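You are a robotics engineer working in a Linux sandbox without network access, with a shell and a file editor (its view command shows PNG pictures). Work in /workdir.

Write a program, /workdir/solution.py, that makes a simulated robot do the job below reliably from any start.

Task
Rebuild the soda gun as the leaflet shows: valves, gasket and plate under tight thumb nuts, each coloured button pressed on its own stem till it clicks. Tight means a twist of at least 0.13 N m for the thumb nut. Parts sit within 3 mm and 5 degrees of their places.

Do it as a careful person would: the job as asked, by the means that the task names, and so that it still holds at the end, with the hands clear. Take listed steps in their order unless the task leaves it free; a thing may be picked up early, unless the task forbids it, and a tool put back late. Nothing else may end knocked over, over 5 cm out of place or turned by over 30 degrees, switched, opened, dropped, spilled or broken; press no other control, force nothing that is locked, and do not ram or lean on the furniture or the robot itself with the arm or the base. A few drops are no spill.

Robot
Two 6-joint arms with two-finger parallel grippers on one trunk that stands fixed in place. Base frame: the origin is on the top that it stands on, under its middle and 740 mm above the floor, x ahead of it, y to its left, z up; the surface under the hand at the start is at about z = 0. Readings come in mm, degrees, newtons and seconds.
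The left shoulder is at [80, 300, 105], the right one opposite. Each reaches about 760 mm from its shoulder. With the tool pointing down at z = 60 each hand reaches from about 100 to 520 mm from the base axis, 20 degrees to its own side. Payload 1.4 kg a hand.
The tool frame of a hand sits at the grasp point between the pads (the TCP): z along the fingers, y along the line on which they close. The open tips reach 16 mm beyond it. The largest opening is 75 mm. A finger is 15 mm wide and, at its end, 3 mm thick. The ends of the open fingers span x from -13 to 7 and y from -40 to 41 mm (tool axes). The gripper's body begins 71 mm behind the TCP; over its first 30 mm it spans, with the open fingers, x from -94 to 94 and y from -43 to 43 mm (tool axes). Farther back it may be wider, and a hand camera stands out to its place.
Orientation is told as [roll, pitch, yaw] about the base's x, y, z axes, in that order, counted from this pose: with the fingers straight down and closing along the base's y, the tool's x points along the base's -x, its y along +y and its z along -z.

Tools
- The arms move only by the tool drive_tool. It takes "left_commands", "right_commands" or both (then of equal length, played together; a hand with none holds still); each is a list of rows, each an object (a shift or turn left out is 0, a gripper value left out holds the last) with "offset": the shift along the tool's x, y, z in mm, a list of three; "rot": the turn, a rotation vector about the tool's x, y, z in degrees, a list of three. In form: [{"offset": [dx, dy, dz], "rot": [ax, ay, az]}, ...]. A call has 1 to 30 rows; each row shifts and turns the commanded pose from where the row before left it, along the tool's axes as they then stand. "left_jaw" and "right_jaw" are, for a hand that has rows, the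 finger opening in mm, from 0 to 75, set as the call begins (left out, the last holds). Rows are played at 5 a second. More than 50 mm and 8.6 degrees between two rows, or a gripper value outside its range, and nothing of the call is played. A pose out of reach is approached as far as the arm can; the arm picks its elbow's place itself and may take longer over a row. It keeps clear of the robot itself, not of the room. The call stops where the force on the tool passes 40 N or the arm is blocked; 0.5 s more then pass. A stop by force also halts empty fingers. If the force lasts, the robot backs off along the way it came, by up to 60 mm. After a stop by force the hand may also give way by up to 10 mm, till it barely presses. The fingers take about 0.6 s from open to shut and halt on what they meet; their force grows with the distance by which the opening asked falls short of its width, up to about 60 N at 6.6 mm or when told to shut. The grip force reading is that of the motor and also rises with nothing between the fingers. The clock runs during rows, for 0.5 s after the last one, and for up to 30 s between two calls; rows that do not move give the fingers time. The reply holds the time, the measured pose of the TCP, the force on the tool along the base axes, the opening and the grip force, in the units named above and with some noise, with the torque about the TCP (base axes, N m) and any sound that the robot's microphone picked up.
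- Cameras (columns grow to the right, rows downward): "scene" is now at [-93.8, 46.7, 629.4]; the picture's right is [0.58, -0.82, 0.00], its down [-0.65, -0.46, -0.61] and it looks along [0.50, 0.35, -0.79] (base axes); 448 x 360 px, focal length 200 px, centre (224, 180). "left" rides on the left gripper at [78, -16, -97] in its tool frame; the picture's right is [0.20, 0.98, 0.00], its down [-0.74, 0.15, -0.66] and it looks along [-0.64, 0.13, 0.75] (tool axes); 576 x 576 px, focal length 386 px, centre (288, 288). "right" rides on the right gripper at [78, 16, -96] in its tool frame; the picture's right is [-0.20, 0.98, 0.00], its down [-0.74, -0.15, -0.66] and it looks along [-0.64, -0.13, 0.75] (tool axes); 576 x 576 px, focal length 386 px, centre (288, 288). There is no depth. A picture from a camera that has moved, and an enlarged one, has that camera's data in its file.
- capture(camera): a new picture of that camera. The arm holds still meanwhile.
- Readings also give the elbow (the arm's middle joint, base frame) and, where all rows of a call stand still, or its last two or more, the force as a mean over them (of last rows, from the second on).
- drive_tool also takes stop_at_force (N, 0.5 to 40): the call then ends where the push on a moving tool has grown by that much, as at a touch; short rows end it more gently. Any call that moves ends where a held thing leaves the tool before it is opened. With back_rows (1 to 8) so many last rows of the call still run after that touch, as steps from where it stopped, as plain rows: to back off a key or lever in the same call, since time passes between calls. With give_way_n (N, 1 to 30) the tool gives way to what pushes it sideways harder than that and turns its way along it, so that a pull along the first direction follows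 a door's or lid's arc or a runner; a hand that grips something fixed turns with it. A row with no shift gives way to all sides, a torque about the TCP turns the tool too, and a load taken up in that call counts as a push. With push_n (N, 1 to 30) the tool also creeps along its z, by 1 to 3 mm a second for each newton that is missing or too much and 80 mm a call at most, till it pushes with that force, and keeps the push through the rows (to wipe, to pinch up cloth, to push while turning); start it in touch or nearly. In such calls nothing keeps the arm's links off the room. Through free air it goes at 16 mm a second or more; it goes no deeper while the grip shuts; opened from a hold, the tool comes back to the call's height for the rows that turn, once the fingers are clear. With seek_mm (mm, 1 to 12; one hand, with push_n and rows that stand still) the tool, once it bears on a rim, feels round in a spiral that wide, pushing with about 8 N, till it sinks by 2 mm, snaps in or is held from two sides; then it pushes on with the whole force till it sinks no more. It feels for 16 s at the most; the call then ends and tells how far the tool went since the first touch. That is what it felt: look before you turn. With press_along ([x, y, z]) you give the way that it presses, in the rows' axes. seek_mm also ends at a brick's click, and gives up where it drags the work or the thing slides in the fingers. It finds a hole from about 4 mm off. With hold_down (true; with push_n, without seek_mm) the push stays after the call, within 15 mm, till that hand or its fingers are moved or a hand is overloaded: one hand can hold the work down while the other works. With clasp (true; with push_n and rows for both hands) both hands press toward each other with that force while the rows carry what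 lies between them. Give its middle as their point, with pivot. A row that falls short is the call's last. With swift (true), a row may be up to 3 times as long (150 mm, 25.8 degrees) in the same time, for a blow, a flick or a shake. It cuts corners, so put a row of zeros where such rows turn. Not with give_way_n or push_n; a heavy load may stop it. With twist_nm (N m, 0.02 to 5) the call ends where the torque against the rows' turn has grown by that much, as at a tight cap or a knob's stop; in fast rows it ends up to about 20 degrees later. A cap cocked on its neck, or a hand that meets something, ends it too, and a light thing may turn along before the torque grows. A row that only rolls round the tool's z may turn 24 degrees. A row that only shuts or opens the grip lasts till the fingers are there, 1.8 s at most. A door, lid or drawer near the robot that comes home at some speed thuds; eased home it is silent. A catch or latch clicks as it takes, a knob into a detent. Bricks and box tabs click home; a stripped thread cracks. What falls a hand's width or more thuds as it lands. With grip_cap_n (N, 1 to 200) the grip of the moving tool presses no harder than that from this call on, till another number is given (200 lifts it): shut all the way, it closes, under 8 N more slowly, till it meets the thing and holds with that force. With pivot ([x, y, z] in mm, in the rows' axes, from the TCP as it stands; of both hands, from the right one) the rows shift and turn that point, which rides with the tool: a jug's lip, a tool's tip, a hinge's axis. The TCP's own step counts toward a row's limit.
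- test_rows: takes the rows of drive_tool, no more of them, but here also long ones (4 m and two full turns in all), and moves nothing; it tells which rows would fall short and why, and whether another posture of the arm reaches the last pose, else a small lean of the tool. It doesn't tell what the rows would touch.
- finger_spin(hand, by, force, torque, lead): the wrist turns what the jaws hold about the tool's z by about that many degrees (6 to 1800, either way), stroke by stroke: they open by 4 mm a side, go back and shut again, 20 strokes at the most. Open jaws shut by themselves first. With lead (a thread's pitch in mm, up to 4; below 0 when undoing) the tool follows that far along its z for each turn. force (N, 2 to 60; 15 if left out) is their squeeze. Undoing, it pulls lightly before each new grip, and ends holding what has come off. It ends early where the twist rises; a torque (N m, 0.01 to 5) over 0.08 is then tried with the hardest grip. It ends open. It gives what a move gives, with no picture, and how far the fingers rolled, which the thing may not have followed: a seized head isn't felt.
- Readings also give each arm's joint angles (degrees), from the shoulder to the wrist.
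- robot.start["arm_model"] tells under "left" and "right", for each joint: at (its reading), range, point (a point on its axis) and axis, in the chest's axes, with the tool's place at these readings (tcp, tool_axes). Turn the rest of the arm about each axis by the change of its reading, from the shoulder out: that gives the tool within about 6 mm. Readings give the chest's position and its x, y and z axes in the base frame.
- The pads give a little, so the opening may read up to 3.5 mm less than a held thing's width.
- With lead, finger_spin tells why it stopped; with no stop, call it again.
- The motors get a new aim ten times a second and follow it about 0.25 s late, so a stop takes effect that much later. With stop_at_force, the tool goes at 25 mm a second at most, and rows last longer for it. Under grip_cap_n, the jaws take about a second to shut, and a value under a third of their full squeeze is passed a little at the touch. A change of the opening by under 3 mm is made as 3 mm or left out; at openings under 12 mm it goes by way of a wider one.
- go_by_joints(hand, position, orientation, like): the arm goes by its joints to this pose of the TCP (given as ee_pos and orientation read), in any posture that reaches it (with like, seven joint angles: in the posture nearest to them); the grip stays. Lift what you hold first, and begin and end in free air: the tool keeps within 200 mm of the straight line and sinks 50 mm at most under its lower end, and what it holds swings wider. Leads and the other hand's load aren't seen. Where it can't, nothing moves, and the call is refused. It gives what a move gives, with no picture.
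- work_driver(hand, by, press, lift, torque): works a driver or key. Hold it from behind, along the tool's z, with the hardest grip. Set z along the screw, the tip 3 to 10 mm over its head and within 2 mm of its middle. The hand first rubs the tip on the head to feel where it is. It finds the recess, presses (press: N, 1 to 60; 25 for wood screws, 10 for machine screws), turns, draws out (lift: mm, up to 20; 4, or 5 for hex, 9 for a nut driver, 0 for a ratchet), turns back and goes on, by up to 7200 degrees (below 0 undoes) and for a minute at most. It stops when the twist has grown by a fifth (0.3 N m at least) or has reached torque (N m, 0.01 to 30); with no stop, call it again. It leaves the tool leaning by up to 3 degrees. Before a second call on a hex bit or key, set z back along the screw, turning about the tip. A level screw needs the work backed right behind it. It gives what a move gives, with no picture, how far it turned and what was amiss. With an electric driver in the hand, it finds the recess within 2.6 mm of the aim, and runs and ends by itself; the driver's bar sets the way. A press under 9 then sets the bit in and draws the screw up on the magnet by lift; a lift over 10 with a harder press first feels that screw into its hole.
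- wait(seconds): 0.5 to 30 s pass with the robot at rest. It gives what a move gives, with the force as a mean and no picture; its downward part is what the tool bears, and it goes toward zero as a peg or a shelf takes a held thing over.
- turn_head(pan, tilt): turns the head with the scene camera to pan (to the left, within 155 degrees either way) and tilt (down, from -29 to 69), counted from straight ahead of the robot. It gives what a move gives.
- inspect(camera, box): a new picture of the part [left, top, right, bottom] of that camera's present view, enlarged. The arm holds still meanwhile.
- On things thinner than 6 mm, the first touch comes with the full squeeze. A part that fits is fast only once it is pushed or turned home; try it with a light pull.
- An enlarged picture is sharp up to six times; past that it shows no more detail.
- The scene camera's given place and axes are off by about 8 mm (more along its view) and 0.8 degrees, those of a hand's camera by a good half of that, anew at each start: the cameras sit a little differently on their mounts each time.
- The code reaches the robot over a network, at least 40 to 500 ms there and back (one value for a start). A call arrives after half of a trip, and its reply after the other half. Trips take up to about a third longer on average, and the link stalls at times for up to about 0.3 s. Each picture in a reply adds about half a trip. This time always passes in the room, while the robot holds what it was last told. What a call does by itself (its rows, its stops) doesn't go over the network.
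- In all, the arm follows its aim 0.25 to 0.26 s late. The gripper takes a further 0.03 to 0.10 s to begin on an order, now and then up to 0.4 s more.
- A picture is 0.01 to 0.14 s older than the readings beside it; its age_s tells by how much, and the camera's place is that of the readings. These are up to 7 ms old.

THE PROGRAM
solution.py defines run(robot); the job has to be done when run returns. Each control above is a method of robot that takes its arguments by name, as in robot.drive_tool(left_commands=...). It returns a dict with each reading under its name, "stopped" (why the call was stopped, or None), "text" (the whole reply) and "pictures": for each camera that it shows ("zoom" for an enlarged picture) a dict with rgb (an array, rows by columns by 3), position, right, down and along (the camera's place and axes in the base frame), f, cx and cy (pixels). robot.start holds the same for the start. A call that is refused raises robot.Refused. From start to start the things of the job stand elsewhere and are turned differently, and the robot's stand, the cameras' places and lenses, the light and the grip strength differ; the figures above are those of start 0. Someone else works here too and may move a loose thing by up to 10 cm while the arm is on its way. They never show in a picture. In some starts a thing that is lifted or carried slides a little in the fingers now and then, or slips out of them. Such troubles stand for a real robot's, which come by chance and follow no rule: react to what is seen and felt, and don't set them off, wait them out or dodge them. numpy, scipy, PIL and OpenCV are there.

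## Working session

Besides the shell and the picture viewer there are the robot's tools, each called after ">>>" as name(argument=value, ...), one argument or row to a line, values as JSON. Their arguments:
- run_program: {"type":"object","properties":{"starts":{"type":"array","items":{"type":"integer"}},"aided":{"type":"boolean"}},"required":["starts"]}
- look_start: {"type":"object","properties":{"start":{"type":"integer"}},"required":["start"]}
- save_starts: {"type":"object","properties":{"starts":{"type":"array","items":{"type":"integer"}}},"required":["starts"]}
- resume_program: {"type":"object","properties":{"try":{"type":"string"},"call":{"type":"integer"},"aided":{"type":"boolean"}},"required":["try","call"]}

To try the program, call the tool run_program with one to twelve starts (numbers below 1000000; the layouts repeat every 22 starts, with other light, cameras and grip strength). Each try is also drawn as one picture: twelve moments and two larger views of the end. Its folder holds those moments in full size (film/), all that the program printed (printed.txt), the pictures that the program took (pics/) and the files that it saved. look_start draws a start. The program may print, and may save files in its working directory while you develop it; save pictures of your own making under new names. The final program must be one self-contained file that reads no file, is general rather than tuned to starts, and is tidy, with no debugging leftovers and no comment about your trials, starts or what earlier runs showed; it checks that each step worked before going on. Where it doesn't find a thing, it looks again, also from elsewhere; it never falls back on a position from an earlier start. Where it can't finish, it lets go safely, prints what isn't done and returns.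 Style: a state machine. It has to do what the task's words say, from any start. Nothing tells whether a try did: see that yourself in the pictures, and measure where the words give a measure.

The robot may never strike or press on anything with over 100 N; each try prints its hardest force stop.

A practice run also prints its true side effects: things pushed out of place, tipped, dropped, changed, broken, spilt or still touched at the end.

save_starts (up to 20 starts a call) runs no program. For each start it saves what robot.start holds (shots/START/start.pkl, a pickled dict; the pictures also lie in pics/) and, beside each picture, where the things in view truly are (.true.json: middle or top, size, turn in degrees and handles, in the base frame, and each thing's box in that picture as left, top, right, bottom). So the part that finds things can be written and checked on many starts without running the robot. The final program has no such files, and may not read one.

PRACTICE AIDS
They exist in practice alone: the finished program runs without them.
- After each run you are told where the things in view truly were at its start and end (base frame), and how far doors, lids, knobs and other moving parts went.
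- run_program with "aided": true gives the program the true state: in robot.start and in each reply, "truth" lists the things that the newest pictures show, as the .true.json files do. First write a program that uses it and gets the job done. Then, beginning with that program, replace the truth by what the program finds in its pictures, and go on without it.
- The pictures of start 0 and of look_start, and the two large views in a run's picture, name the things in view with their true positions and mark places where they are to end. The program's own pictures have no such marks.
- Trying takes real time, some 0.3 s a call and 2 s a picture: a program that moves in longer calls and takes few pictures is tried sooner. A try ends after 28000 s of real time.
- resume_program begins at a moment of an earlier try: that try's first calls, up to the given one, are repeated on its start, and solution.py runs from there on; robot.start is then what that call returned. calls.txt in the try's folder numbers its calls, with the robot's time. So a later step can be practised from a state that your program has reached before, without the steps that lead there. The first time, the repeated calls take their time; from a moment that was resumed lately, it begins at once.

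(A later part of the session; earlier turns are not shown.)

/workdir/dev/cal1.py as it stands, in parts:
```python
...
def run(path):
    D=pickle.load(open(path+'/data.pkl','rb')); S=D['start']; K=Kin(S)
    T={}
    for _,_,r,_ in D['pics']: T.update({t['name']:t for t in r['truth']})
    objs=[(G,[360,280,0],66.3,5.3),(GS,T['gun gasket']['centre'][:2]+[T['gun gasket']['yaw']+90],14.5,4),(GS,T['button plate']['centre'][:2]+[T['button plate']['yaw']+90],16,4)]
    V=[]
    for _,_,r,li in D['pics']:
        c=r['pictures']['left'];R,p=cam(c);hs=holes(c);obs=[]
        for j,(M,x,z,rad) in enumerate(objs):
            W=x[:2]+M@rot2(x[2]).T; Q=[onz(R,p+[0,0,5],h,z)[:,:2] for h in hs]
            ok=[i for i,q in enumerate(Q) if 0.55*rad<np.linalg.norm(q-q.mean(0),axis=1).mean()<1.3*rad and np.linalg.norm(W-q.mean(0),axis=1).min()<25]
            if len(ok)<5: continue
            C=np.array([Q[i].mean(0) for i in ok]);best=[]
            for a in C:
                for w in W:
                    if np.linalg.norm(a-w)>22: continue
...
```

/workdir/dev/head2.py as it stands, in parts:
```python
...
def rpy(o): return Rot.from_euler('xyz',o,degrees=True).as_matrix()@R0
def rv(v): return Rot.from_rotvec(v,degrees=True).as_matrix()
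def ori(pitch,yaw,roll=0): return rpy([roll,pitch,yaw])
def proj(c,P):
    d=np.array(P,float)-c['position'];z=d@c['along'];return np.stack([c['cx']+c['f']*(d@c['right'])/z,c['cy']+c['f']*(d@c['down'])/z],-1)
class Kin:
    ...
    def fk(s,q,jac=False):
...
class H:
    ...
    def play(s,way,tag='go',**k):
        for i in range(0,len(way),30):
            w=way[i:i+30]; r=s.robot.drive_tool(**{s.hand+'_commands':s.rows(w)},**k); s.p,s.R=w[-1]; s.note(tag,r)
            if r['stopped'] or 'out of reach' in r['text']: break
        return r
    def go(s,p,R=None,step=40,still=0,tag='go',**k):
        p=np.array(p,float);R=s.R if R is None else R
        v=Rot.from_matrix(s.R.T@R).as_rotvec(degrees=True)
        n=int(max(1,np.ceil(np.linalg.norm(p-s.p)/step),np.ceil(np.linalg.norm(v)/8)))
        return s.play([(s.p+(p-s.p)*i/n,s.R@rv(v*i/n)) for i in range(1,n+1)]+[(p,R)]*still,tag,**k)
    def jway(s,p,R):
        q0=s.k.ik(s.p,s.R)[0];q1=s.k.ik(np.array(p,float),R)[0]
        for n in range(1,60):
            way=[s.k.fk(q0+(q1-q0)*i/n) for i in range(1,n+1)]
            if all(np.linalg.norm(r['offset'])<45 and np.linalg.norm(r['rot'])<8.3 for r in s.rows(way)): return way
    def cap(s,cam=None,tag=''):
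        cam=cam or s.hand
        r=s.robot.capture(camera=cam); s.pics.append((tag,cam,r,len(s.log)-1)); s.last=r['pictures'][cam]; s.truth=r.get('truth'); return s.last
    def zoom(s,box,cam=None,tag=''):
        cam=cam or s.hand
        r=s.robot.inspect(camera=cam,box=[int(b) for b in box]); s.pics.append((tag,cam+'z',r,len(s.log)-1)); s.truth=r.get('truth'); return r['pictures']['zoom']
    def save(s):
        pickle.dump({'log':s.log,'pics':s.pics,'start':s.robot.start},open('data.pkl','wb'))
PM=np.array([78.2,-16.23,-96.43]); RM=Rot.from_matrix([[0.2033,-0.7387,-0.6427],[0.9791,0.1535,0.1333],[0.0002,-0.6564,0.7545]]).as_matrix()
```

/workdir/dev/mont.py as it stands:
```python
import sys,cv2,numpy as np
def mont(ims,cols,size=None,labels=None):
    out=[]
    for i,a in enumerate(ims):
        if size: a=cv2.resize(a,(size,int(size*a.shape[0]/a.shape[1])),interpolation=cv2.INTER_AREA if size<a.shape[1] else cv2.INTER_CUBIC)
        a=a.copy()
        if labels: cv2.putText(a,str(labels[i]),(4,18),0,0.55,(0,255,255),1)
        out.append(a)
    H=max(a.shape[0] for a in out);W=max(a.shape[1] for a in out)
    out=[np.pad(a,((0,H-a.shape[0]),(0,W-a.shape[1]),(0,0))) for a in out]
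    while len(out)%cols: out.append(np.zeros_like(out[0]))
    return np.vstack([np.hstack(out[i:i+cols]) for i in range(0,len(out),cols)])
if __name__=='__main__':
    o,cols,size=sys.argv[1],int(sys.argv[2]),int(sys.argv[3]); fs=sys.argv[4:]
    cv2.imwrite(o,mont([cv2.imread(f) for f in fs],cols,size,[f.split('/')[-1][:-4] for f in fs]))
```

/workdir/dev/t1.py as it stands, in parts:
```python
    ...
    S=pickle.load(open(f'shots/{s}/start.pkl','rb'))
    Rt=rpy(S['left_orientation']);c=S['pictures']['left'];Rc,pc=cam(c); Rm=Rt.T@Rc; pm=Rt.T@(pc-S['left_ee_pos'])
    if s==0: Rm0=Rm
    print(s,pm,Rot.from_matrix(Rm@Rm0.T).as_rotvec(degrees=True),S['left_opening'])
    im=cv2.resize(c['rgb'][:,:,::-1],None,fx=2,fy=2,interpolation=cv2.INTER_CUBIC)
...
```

```bash
cd /workdir; cat > dev/cal2.py <<'E'
from cal1 import *
QM=np.array([0,20,85,60,90,0.])
for st in (2,0,4,8):
    S,V,_=pickle.load(open(f'out/cal_{st}.pkl','rb'));K=Kin(S)
    V=[v for v in V if len(v['objs'])>=8]
    def lev(q):
        p,R,J,P=K.fk(q,True);A=J[3:].T;h=p-R[:,2]*110
        f=lambda j,X:np.cross(X-P[j],[0,0,-1])@A[j]/100
        return np.array([0,f(1,P[2])*0.45+f(1,P[3])*.25+f(1,h)*.3,f(2,P[3])*.5+f(2,h)*.5,f(3,h),f(4,h),0])
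    L=np.array([lev(v['q']) for v in V]);L-=L.mean(0)
    def res(x,mode):
        out=[]
        for v,l in zip(V,L):
            u=np.radians(v['q']-QM)
            dq=x[6:12]+x[12:18]*l*('s' in mode)+x[18:24]*np.tanh(v['dir']/.3)*('p' in mode)+x[24:30]*u*('l' in mode)
            p,R=K.fk(v['q']+dq)
            if 'b' in mode: B=rv([x[33],x[34],0]);p=K.pt[0]+B@(p-K.pt[0])+x[30:33];R=B@R
            Rc=R@rv(x[3:6])@RM;pc=p+R@(PM+x[:3])
            t=v['R'][:,2]*150
            out.append(np.r_[(pc+Rc[:,2]*150-v['p']-t),Rot.from_matrix(Rc@v['R'].T).as_rotvec(degrees=True)*3])
        return np.r_[np.concatenate(out),x*0.03]
    for mode in('pb','psb','plb'):
        s=least_squares(res,np.zeros(35),args=(mode,),loss='soft_l1',f_scale=0.3);r=s.fun[:-35].reshape(-1,6)/[1,1,1,3,3,3]
        print(st,mode,round(s.cost,2),'res',np.median(np.abs(r),0)*1.48,'mount',s.x[:6],'off',s.x[6:12],'\n      sag',s.x[12:18],'play',s.x[18:24],'lin',s.x[24:30],'base',s.x[30:])
E
OMP_NUM_THREADS=1 python3 dev/cal2.py
```

```text
2 pb 4.1 res [0.18 0.29 0.25 0.06 0.06 0.06] mount [-4.9   1.1   0.93 -0.2  -0.27 -1.1 ] off [ 0.13  0.64 -0.41 -3.32  0.91  0.01] 
      sag [-0.  0.  0.  0. -0. -0.] play [-0.12  0.   -0.01 -0.   -0.05 -0.04] lin [-0.  0. -0. -0.  0. -0.] base [-15.54  -1.19  -1.87  -0.08  -0.64]
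2 psb 3.14 res [0.21 0.28 0.13 0.05 0.04 0.06] mount [-4.88  1.08  1.73 -0.21 -0.1  -1.08] off [ 0.13  0.44 -0.17 -3.48  0.9   0.02] 
      sag [-0.    0.09  0.24  0.1   0.34 -0.  ] play [-0.12 -0.01 -0.01  0.01 -0.05 -0.04] lin [ 0. -0. -0. -0.  0. -0.] base [-15.16  -1.31  -0.92  -0.11  -0.67]
2 plb 2.78 res [0.18 0.24 0.24 0.06 0.04 0.05] mount [-5.    1.11  2.32 -0.22 -0.25 -1.09] off [ 0.14  0.62 -0.33 -3.13  0.92  0.  ] 
      sag [-0. -0.  0.  0. -0. -0.] play [-0.11 -0.01 -0.   -0.   -0.02 -0.04] lin [-0.07  0.17 -0.08 -0.3  -0.65 -0.02] base [-14.88  -1.39  -1.37  -0.12  -0.81]
0 pb 3.93 res [0.14 0.24 0.22 0.06 0.06 0.02] mount [ 1.77 -0.92 -8.56 -0.53 -0.59  0.39] off [ 0.09  0.44 -0.2  -1.05  0.73  1.07] 
      sag [ 0.  0.  0. -0.  0. -0.] play [-0.13  0.01 -0.02 -0.02 -0.05 -0.02] lin [-0. -0. -0.  0. -0.  0.] base [-5.52 -1.1  -2.64  0.13 -0.6 ]
0 psb 2.46 res [0.14 0.24 0.13 0.03 0.03 0.04] mount [ 1.96 -0.94 -7.73 -0.49 -0.36  0.38] off [ 0.11  0.26  0.06 -1.28  0.74  1.08] 
      sag [-0.    0.11  0.15  0.23  0.61 -0.  ] play [-0.12 -0.01 -0.02 -0.01 -0.04 -0.02] lin [-0. -0. -0.  0.  0.  0.] base [-5.09 -1.16 -1.37  0.09 -0.65]
0 plb 2.33 res [0.14 0.21 0.14 0.02 0.04 0.04] mount [ 1.71 -0.9  -7.09 -0.51 -0.59  0.38] off [ 0.1   0.4  -0.16 -0.82  0.76  1.07] 
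      sag [ 0. -0.  0. -0.  0.  0.] play [-0.13 -0.01 -0.02 -0.01 -0.02 -0.01] lin [ 0.03  0.28  0.04 -0.29 -0.63 -0.02] base [-4.7  -1.25 -2.13  0.09 -0.72]
4 pb 4.06 res [0.19 0.21 0.27 0.06 0.05 0.04] mount [ 1.28 -2.22 -5.92  0.74  0.22  2.98] off [ 0.41  0.64 -0.1  -0.39  1.67  1.43] 
      sag [-0.  0. -0.  0. -0. -0.] play [-0.12 -0.   -0.01 -0.01 -0.06 -0.03] lin [-0.  0. -0.  0. -0.  0.] base [-1.61 -3.65 -3.58 -0.01 -0.84]
4 psb 2.81 res [0.16 0.19 0.12 0.04 0.03 0.05] mount [ 1.38 -2.24 -5.11  0.76  0.39  2.99] off [ 0.41  0.45  0.16 -0.57  1.66  1.43] 
      sag [ 0.    0.11  0.25  0.13  0.43 -0.  ] play [-0.11 -0.02 -0.01 -0.   -0.06 -0.03] lin [-0.  0.  0.  0.  0. -0.] base [-1.12 -3.74 -2.4  -0.02 -0.88]
4 plb 2.66 res [0.15 0.2  0.17 0.04 0.04 0.04] mount [ 1.2  -2.22 -4.58  0.75  0.22  3.  ] off [ 0.4   0.54  0.06 -0.21  1.7   1.43] 
      sag [ 0. -0. -0.  0. -0.  0.] play [-0.11 -0.02 -0.01 -0.   -0.03 -0.02] lin [ 0.06  0.28  0.   -0.26 -0.58 -0.03] base [-0.52 -3.87 -2.95 -0.04 -0.96]
8 pb 3.65 res [0.15 0.27 0.22 0.07 0.05 0.04] mount [-3.11  0.18 -1.41  0.09  0.02  1.35] off [ 0.21  0.2   0.16  1.21  0.56 -0.88] 
      sag [ 0. -0.  0.  0.  0. -0.] play [-0.13 -0.01 -0.01 -0.02 -0.04 -0.03] lin [ 0. -0. -0. -0.  0. -0.] base [ 5.52 -1.43 -4.15  0.01 -0.46]
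8 psb 2.55 res [0.16 0.25 0.14 0.04 0.03 0.03] mount [-2.88  0.16 -0.08  0.1   0.21  1.34] off [ 0.19  0.15  0.41  1.01  0.46 -0.89] 
      sag [-0.    0.12  0.31  0.2   0.51 -0.  ] play [-0.12 -0.02 -0.   -0.   -0.04 -0.03] lin [ 0. -0.  0.  0.  0. -0.] base [ 6.07 -1.36 -2.47  0.05 -0.64]
8 plb 2.6 res [0.17 0.22 0.16 0.03 0.05 0.04] mount [-3.15  0.17  0.41  0.09 -0.    1.36] off [ 0.19  0.27  0.22  1.49  0.54 -0.87] 
      sag [ 0. -0. -0. -0. -0.  0.] play [-0.13 -0.02 -0.01 -0.01 -0.03 -0.03] lin [ 0.06  0.31  0.05 -0.35 -0.56 -0.01] base [ 6.7  -1.52 -3.39  0.01 -0.71]
```

```bash
cd /workdir; cat > dev/e4.py <<'E'
def run(robot):
    h=H(robot); g=H(robot,'right')
    def zoomat(hh,c,P,w,tag=''):
        u,v=proj(c,P); u=np.clip(u,w/2,576-w/2); v=np.clip(v,w/2,576-w/2)
        return hh.zoom([u-w/2,v-w/2,u+w/2,v+w/2],tag=tag)
    h.go([350,300,150],ori(0,0)); h.play(h.jway([260,120,160],ori(0,-25.5)))
    g.go([350,-300,150],ori(0,0)); g.play(g.jway([300,-300,260],ori(-50,0))); g.play(g.jway([205,5,225],ori(-40,64.5)))
    for yaw,jaw in((-25.5,0),(-25.5,20),(64.5,20),(64.5,75)):
        h.go(h.p,ori(0,yaw),left_jaw=jaw,still=4); c=g.cap(); zoomat(g,c,h.p+[0,0,10],200)
    h.play(h.jway([170,100,110],ori(0,-60)))
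    for jaw in(75,50,30,12,0):
        h.go(h.p,left_jaw=jaw,still=5); c=h.cap()
        for sg in((-1,1) if jaw>20 else (0,)): zoomat(h,c,h.p+h.R@[2,sg*(jaw/2+2),10],96)
    h.go(h.p,left_jaw=75,still=3)
    h.play(h.jway([250,300,150],ori(0,0))); h.play(h.jway([330,540,120],ori(0,45)))
    h.go([370,550,70],ori(0,45)); c=h.cap(); zoomat(h,c,[412,589,19],130)
    h.go([390,566,60],ori(-25,45)); c=h.cap(); zoomat(h,c,[412,589,19],130)
    h.go([400,575,65],ori(-45,45)); c=h.cap(); zoomat(h,c,[412,589,19],150); zoomat(h,c,[471,570,7],110)
    pickle.dump({'log':g.log,'pics':g.pics},open('right.pkl','wb'))
    h.save()
E
cat dev/head2.py dev/e4.py > solution.py
```

```text
(no output)
```

>>> run_program(
  starts=[0],
)

```text
start 0: the program ran to its end; ended at 55 s after 49 calls; force stops 0; side effects: none; picture: runs/008_start0/film.png
truly, at the start (base frame, mm): valve spool middle [417.0, 306.0, 19.0], turned 62.0 degrees; valve spool middle [502.0, 554.0, 19.0], turned 111.0 degrees; valve spool middle [485.0, 513.0, 19.0], turned -64.0 degrees; gun gasket middle [475.0, 329.0, 13.0], turned -89.0 degrees; button plate middle [458.0, 100.0, 14.0], turned -87.0 degrees; thumb nut middle [218.0, 182.0, 10.0], turned 172.0 degrees; bar torch middle [398.0, -389.0, 54.0], turned -30.0 degrees; snuffer lid middle [475.0, -245.0, 35.0], turned -90.0 degrees; serving slate middle [360.0, -225.0, 9.0], turned -90.0 degrees; gasket rest middle [475.0, 329.0, 6.0], turned -89.0 degrees; brass chimney middle [255.0, -255.0, 14.0], turned -90.0 degrees; valve holder middle [370.0, 495.0, 9.0], turned -90.0 degrees; rim seal middle [255.0, -155.0, 6.0], turned -90.0 degrees; soda gun leaflet middle [632.0, 274.0, 133.0], turned -90.0 degrees; smoke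 top middle [475.0, -105.0, 18.0], turned -90.0 degrees; plate rest middle [458.0, 100.0, 6.0], turned -87.0 degrees
truly, at the end (base frame, mm): valve spool middle [196.0, 496.0, 19.0], turned -164.0 degrees; valve spool middle [166.0, 494.0, 19.0], turned -31.0 degrees; valve spool middle [412.0, 589.0, 19.0], turned -168.0 degrees; valve spool middle [141.0, 223.0, 19.0], turned -11.0 degrees; valve spool middle [502.0, 554.0, 19.0], turned 111.0 degrees; valve spool middle [485.0, 513.0, 19.0], turned -64.0 degrees; valve spool middle [240.0, 532.0, 19.0], turned 105.0 degrees; gun gasket middle [475.0, 329.0, 13.0], turned -89.0 degrees; button plate middle [458.0, 100.0, 14.0], turned -87.0 degrees; thumb nut middle [233.0, 289.0, 10.0], turned 61.0 degrees; thumb nut middle [218.0, 182.0, 10.0], turned 172.0 degrees; brown button middle [182.0, 113.0, 7.0], turned 54.0 degrees; yellow button middle [295.0, 259.0, 7.0], turned 81.0 degrees; white button middle [271.0, 359.0, 7.0], turned -64.0 degrees; orange button middle [471.0, 570.0, 7.0], turned -172.0 degrees; purple button middle [271.0, 214.0, 7.0], turned 10.0 degrees
. -300.  260.] got [299.9, -298.7, 261.4] [-0.1, -49.8, 0.3] F [-0.6, -0.8, -3.0] T [0.03, 0.01, 0.05] jaw 75.0 0.0 []
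go 8.9 cmd [205.   5. 225.] got [202.8, 3.2, 223.1] [0.0, -39.6, 64.6] F [-0.1, -0.3, 0.2] T [-0.02, 0.04, -0.05] jaw 75.0 0.1 []
go 11.1 cmd [260. 120. 160.] got [261.4, 117.6, 158.6] [0.0, 0.0, -25.3] F [0.2, -0.1, -0.2] T [0.0, 0.0, -0.01] jaw 0.0 45.6 []
go 14.0 cmd [260. 120. 160.] got [261.1, 117.9, 158.6] [0.0, 0.1, -25.3] F [1.0, -0.5, 1.2] T [-0.02, 0.02, -0.02] jaw 20.0 0.0 []
go 18.8 cmd [260. 120. 160.] got [260.9, 119.2, 159.7] [0.2, 0.0, 64.2] F [1.3, -0.3, 1.0] T [-0.03, -0.02, -0.02] jaw 20.0 0.1 []
go 21.8 cmd [260. 120. 160.] got [261.1, 119.4, 159.6] [0.2, 0.0, 64.4] F [1.0, -1.0, 0.3] T [0.02, 0.03, -0.01] jaw 74.5 0.0 []
go 25.5 cmd [170. 100. 110.] got [208.2, 88.8, 131.4] [-2.1, -3.4, -4.9] F [-2.8, -1.3, -0.5] T [0.01, -0.36, 0.03] jaw 74.5 0.0 ['left hand out of reach, approached as far as the arm can: row 10 (row 10: the arm would meet the other arm; short by 4.0 mm and 5.0 degrees)']
go 27.5 cmd [208.2  88.8 131.4] got [202.6, 96.2, 132.0] [-0.9, -1.8, -6.8] F [2.1, -1.3, 1.8] T [-0.07, -0.14, 0.07] jaw 74.5 0.1 []
go 31.0 cmd [208.2  88.8 131.4] got [200.4, 96.9, 132.4] [-0.9, -1.1, -6.8] F [2.0, -1.0, 1.3] T [-0.06, -0.04, 0.09] jaw 49.7 0.1 []
go 34.4 cmd [208.2  88.8 131.4] got [199.6, 97.7, 131.8] [-0.9, -1.1, -6.8] F [1.5, -0.5, 0.1] T [-0.06, -0.08, 0.05] jaw 29.7 0.1 []
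go 37.9 cmd [208.2  88.8 131.4] got [199.0, 99.0, 132.0] [-0.7, -0.9, -7.1] F [1.1, -0.7, 0.6] T [-0.08, -0.08, 0.03] jaw 11.5 0.0 []
go 41.0 cmd [208.2  88.8 131.4] got [198.6, 99.6, 131.7] [-0.6, -1.0, -7.2] F [1.7, -1.0, 0.9] T [-0.06, -0.04, -0.01] jaw 0.0 46.1 []
go 43.8 cmd [208.2  88.8 131.4] got [198.2, 99.5, 131.8] [-0.8, -0.9, -7.3] F [3.2, -0.2, 1.4] T [-0.05, -0.02, -0.02] jaw 75.0 0.1 []
go 45.8 cmd [250. 300. 150.] got [244.9, 310.4, 152.6] [2.2, 3.1, -2.7] F [-1.5, -0.6, -1.8] T [0.06, -0.07, 0.06] jaw 75.0 0.1 []
go 48.0 cmd [330. 540. 120.] got [336.3, 545.3, 131.5] [3.8, 0.4, 41.9] F [3.7, 2.4, 1.6] T [0.05, 0.03, -0.03] jaw 75.0 0.2 []
go 49.2 cmd [370. 550.  70.] got [372.7, 557.3, 82.7] [3.9, 0.7, 41.9] F [-6.7, -4.2, -2.7] T [-0.03, -0.01, -0.03] jaw 75.0 0.1 []
go 51.6 cmd [390. 566.  60.] got [395.1, 573.8, 68.6] [4.2, -24.1, 40.3] F [0.6, 1.5, 2.5] T [-0.05, 0.04, -0.04] jaw 75.0 0.1 []
go 53.9 cmd [400. 575.  65.] got [405.8, 581.3, 73.4] [5.3, -43.9, 38.6] F [1.9, 2.5, 0.5] T [-0.05, 0.03, -0.03] jaw 75.0 0.0 []
```

```bash
cd /workdir; d=$(ls -d runs/*|tail -1); echo $d; python3 dev/mont.py out/a.png 4 480 $(ls $d/pics/*_zoom.png)
```

```text
runs/008_start0
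```

View /workdir/out/a.png

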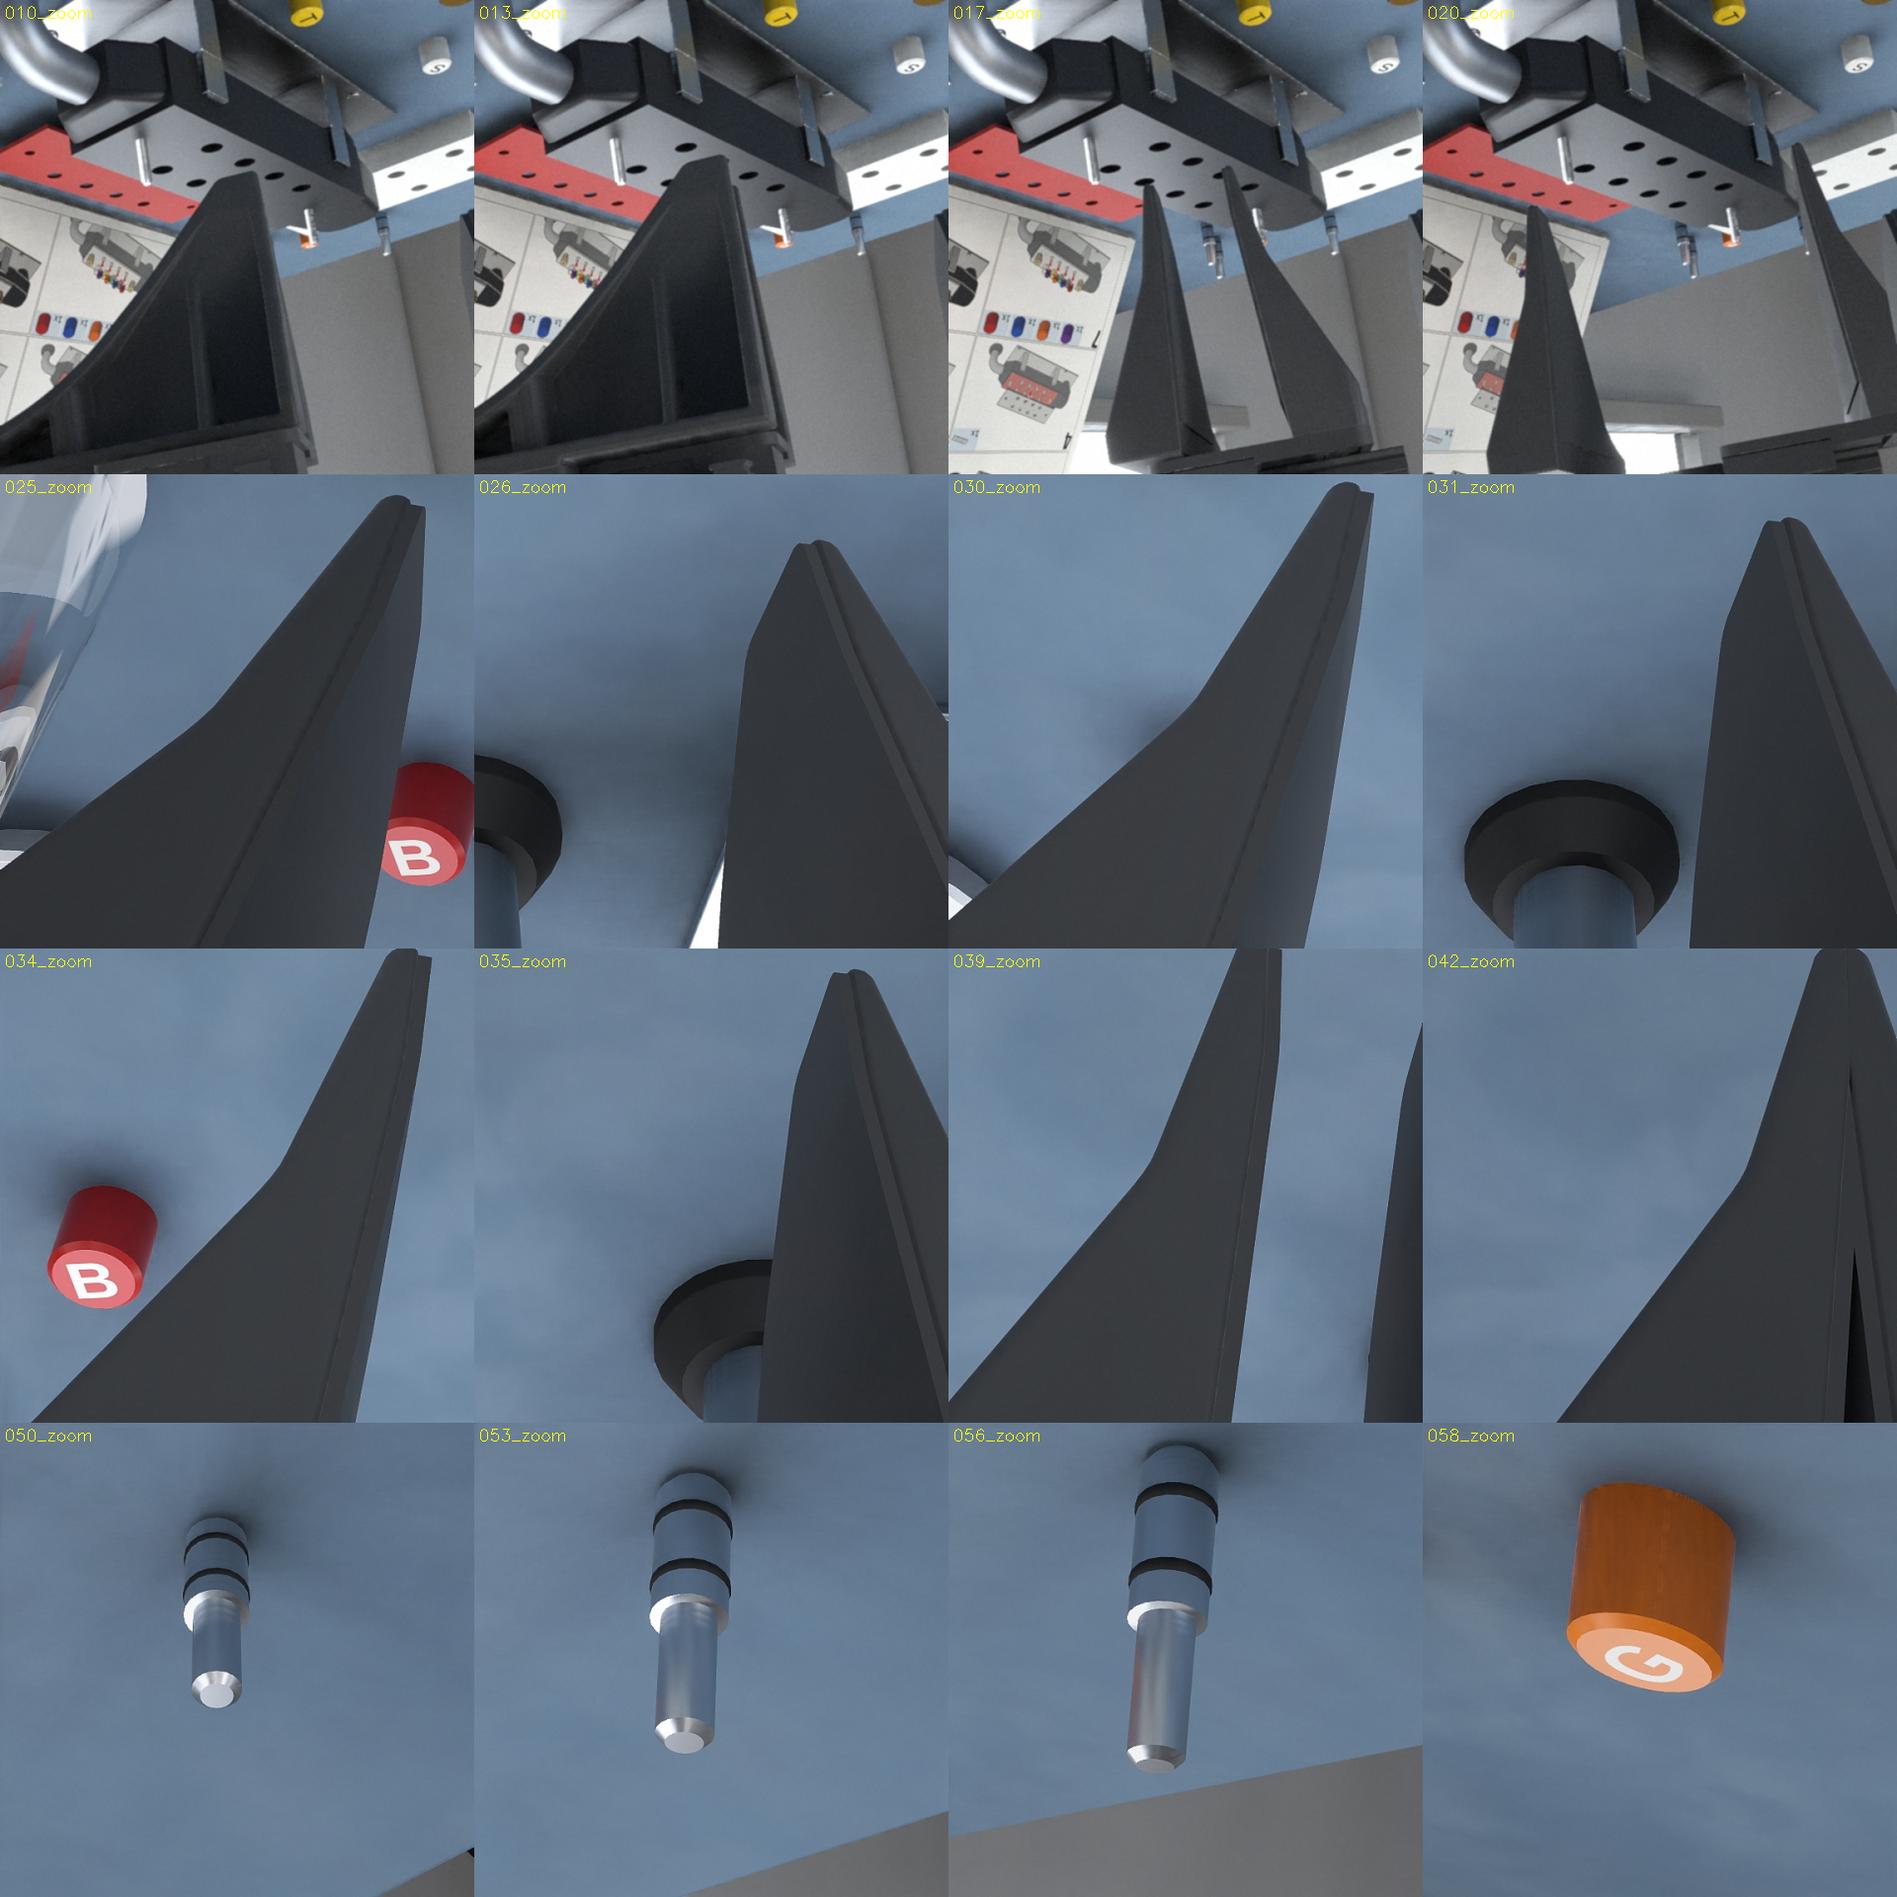

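```bash
cd /workdir; cat > dev/fing.py <<'E'
from cal1 import *
from mont import mont
D=pickle.load(open('runs/008_start0/data.pkl','rb'));G_=pickle.load(open('runs/008_start0/right.pkl','rb'))
# side views rectified onto planes of the left tool
ims=[]
for k,(li,plane) in enumerate(((2,'xz'),(4,'yz'),(5,'yz'))):
    c=[p for p in G_['pics'] if p[1]=='rightz'][(0,2,3)[k]][2]['pictures']['zoom'];r=D['log'][li][3];p=np.array(r['left_ee_pos']);R=rpy(r['left_orientation'])
    a,z=np.meshgrid(np.arange(-60,60,0.2),np.arange(-75,35,0.2));P=np.stack([a,0*a,z] if plane=='xz' else [0*a,a,z],-1)@R.T+p
    uv=(proj(c,P)-.5).astype(np.float32);im=cv2.remap(c['rgb'][:,:,::-1],uv[...,0],uv[...,1],1);im=(255*(im/255.)**.6).astype(np.uint8)
    im[::50,::2]=(0,255,0);im[::2,::50]=(0,255,0);ims.append(im)
cv2.imwrite('out/a.png',mont(ims,3))
# stereo by opening
mp=PM+[1.96,-0.94,-7.73];mR=rv([-0.49,-0.36,0.38])@RM
Z=[(p[2]['pictures']['zoom'],D['log'][p[3]][3]['left_opening']) for p in D['pics'] if p[1]=='leftz'][:8]
def edges(c,ang,side):
    w=np.arange(-.5,.7,0.0002);d=np.c_[-np.sin(ang)+0*w,w,np.cos(ang)+0*w]@mR;u=c['cx']+c['f']*d[:,0]/d[:,2]-.5;v=c['cy']+c['f']*d[:,1]/d[:,2]-.5
    ok=(u>1)&(u<574)&(v>1)&(v<574)
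    if ok.sum()<50: return None
    w=w[ok];b=ni.map_coordinates(c['rgb'][...,2].astype(float),[v[ok],u[ok]],order=1)<95
    l,n=ni.label(b)
    if n==0: return None
    i=np.nonzero(l==np.bincount(l[b]).argmax())[0];return (w[i[0]] if i[0]>0 else np.nan),(w[i[-1]] if i[-1]<len(w)-1 else np.nan)
for deg in np.r_[31:35:.25,35:46:1]:
    a=np.radians(deg);s='%.2f'%deg
    for side,idx in((-1,(0,2)),(1,(1,5))):
        E=[edges(Z[i][0],a,side) for i in idx]
        if None in E: s+=' | -';continue
        for k in(0,1):
            dist=side*(Z[idx[0]][1]-Z[idx[1]][1])/2/(E[0][k]-E[1][k]);s+=' | x %.1f y %.1f z %.1f'%(mp[0]-np.sin(a)*dist,mp[1]+E[0][k]*dist-side*Z[idx[0]][1]/2,mp[2]+np.cos(a)*dist)
    print(s)
print([z[1] for z in Z])
E
python3 dev/fing.py
```

```text
31.00 | - | -
31.25 | - | -
31.50 | - | -
31.75 | x 8.5 y -1.9 z 11.7 | x 7.2 y -0.6 z 13.8 | -
32.00 | x 8.0 y -2.4 z 11.4 | x 6.5 y 0.5 z 13.7 | x 9.4 y -1.1 z 9.0 | x 6.5 y 3.2 z 13.7
32.25 | x 7.3 y -2.8 z 11.3 | x 5.0 y 0.2 z 15.0 | x 5.5 y 0.2 z 14.2 | x 6.5 y 3.5 z 12.6
32.50 | x 7.4 y -3.0 z 10.0 | x 4.1 y 0.2 z 15.2 | x 4.7 y 0.2 z 14.2 | x 6.4 y 3.7 z 11.6
32.75 | x 7.4 y -3.2 z 9.0 | x 4.1 y 0.4 z 14.1 | x 3.9 y 0.3 z 14.3 | x 6.4 y 3.9 z 10.6
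33.00 | x 7.5 y -3.3 z 7.7 | x 3.6 y 0.4 z 13.7 | x 3.3 y 0.2 z 14.1 | x 6.5 y 4.0 z 9.3
33.25 | x 7.5 y -3.5 z 6.6 | x 2.9 y 0.4 z 13.7 | x 2.5 y 0.2 z 14.3 | x 6.4 y 4.3 z 8.3
33.50 | x 7.5 y -3.7 z 5.6 | x -0.7 y -0.3 z 18.1 | x 1.7 y 0.3 z 14.4 | x 6.4 y 4.5 z 7.3
33.75 | x 7.5 y -3.9 z 4.6 | x 1.0 y 0.3 z 14.3 | x 1.0 y 0.2 z 14.3 | x 6.3 y 4.7 z 6.3
34.00 | x 7.6 y -4.0 z 3.4 | x -3.4 y -0.6 z 19.7 | x 0.3 y 0.2 z 14.3 | x 6.3 y 4.9 z 5.3
34.25 | x 7.6 y -4.2 z 2.4 | x -0.2 y 0.4 z 13.9 | x -0.4 y 0.2 z 14.2 | x 6.3 y 5.0 z 4.2
34.50 | x 7.5 y -4.4 z 1.6 | x -0.9 y 0.4 z 13.8 | x -1.3 y 0.2 z 14.3 | x 6.3 y 5.2 z 3.3
34.75 | x 7.6 y -4.6 z 0.4 | x -2.6 y 0.2 z 15.1 | x -2.0 y 0.2 z 14.3 | x 6.4 y 5.4 z 2.2
35.00 | x 7.6 y -4.7 z -0.5 | x -2.7 y 0.3 z 14.2 | x -2.7 y 0.2 z 14.2 | x 6.3 y 5.6 z 1.3
36.00 | x 7.6 y -5.4 z -4.2 | x -4.8 y 0.3 z 12.8 | x -5.3 y 0.2 z 13.5 | x 6.2 y 6.3 z -2.4
37.00 | x 7.7 y -6.0 z -8.0 | x -6.6 y 0.3 z 11.0 | x -7.0 y 0.2 z 11.6 | x nan y nan z nan
38.00 | x 7.6 y -6.6 z -11.3 | x -8.2 y 0.3 z 8.9 | x -16.7 y 3.1 z 19.8 | x nan y nan z nan
39.00 | x 7.9 y -7.4 z -14.9 | x -61.7 y -3.9 z 71.1 | x -37.9 y 9.9 z 41.6 | x nan y nan z nan
40.00 | x 7.8 y -8.6 z -18.0 | x nan y nan z nan | x -33.4 y 7.6 z 31.2 | x nan y nan z nan
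41.00 | x 7.9 y -9.9 z -21.0 | x -99.8 y -6.5 z 102.9 | x -10.7 y -3.7 z 0.3 | x nan y nan z nan
42.00 | x 24.2 y -6.8 z -42.0 | x -15.0 y 0.3 z 1.5 | x 6.4 y -12.4 z -22.2 | x nan y nan z nan
43.00 | x 8.2 y -12.1 z -27.0 | x -16.8 y 0.2 z -0.2 | x 9.2 y -14.7 z -28.1 | x nan y nan z nan
44.00 | x nan y nan z nan | x -18.4 y 0.1 z -2.1 | x 8.3 y -14.8 z -29.8 | x nan y nan z nan
45.00 | x nan y nan z nan | x nan y nan z nan | x nan y nan z nan | x nan y nan z nan
[74.5, 74.5, 49.7, 49.7, 29.7, 29.7, 11.5, 0.0]
```

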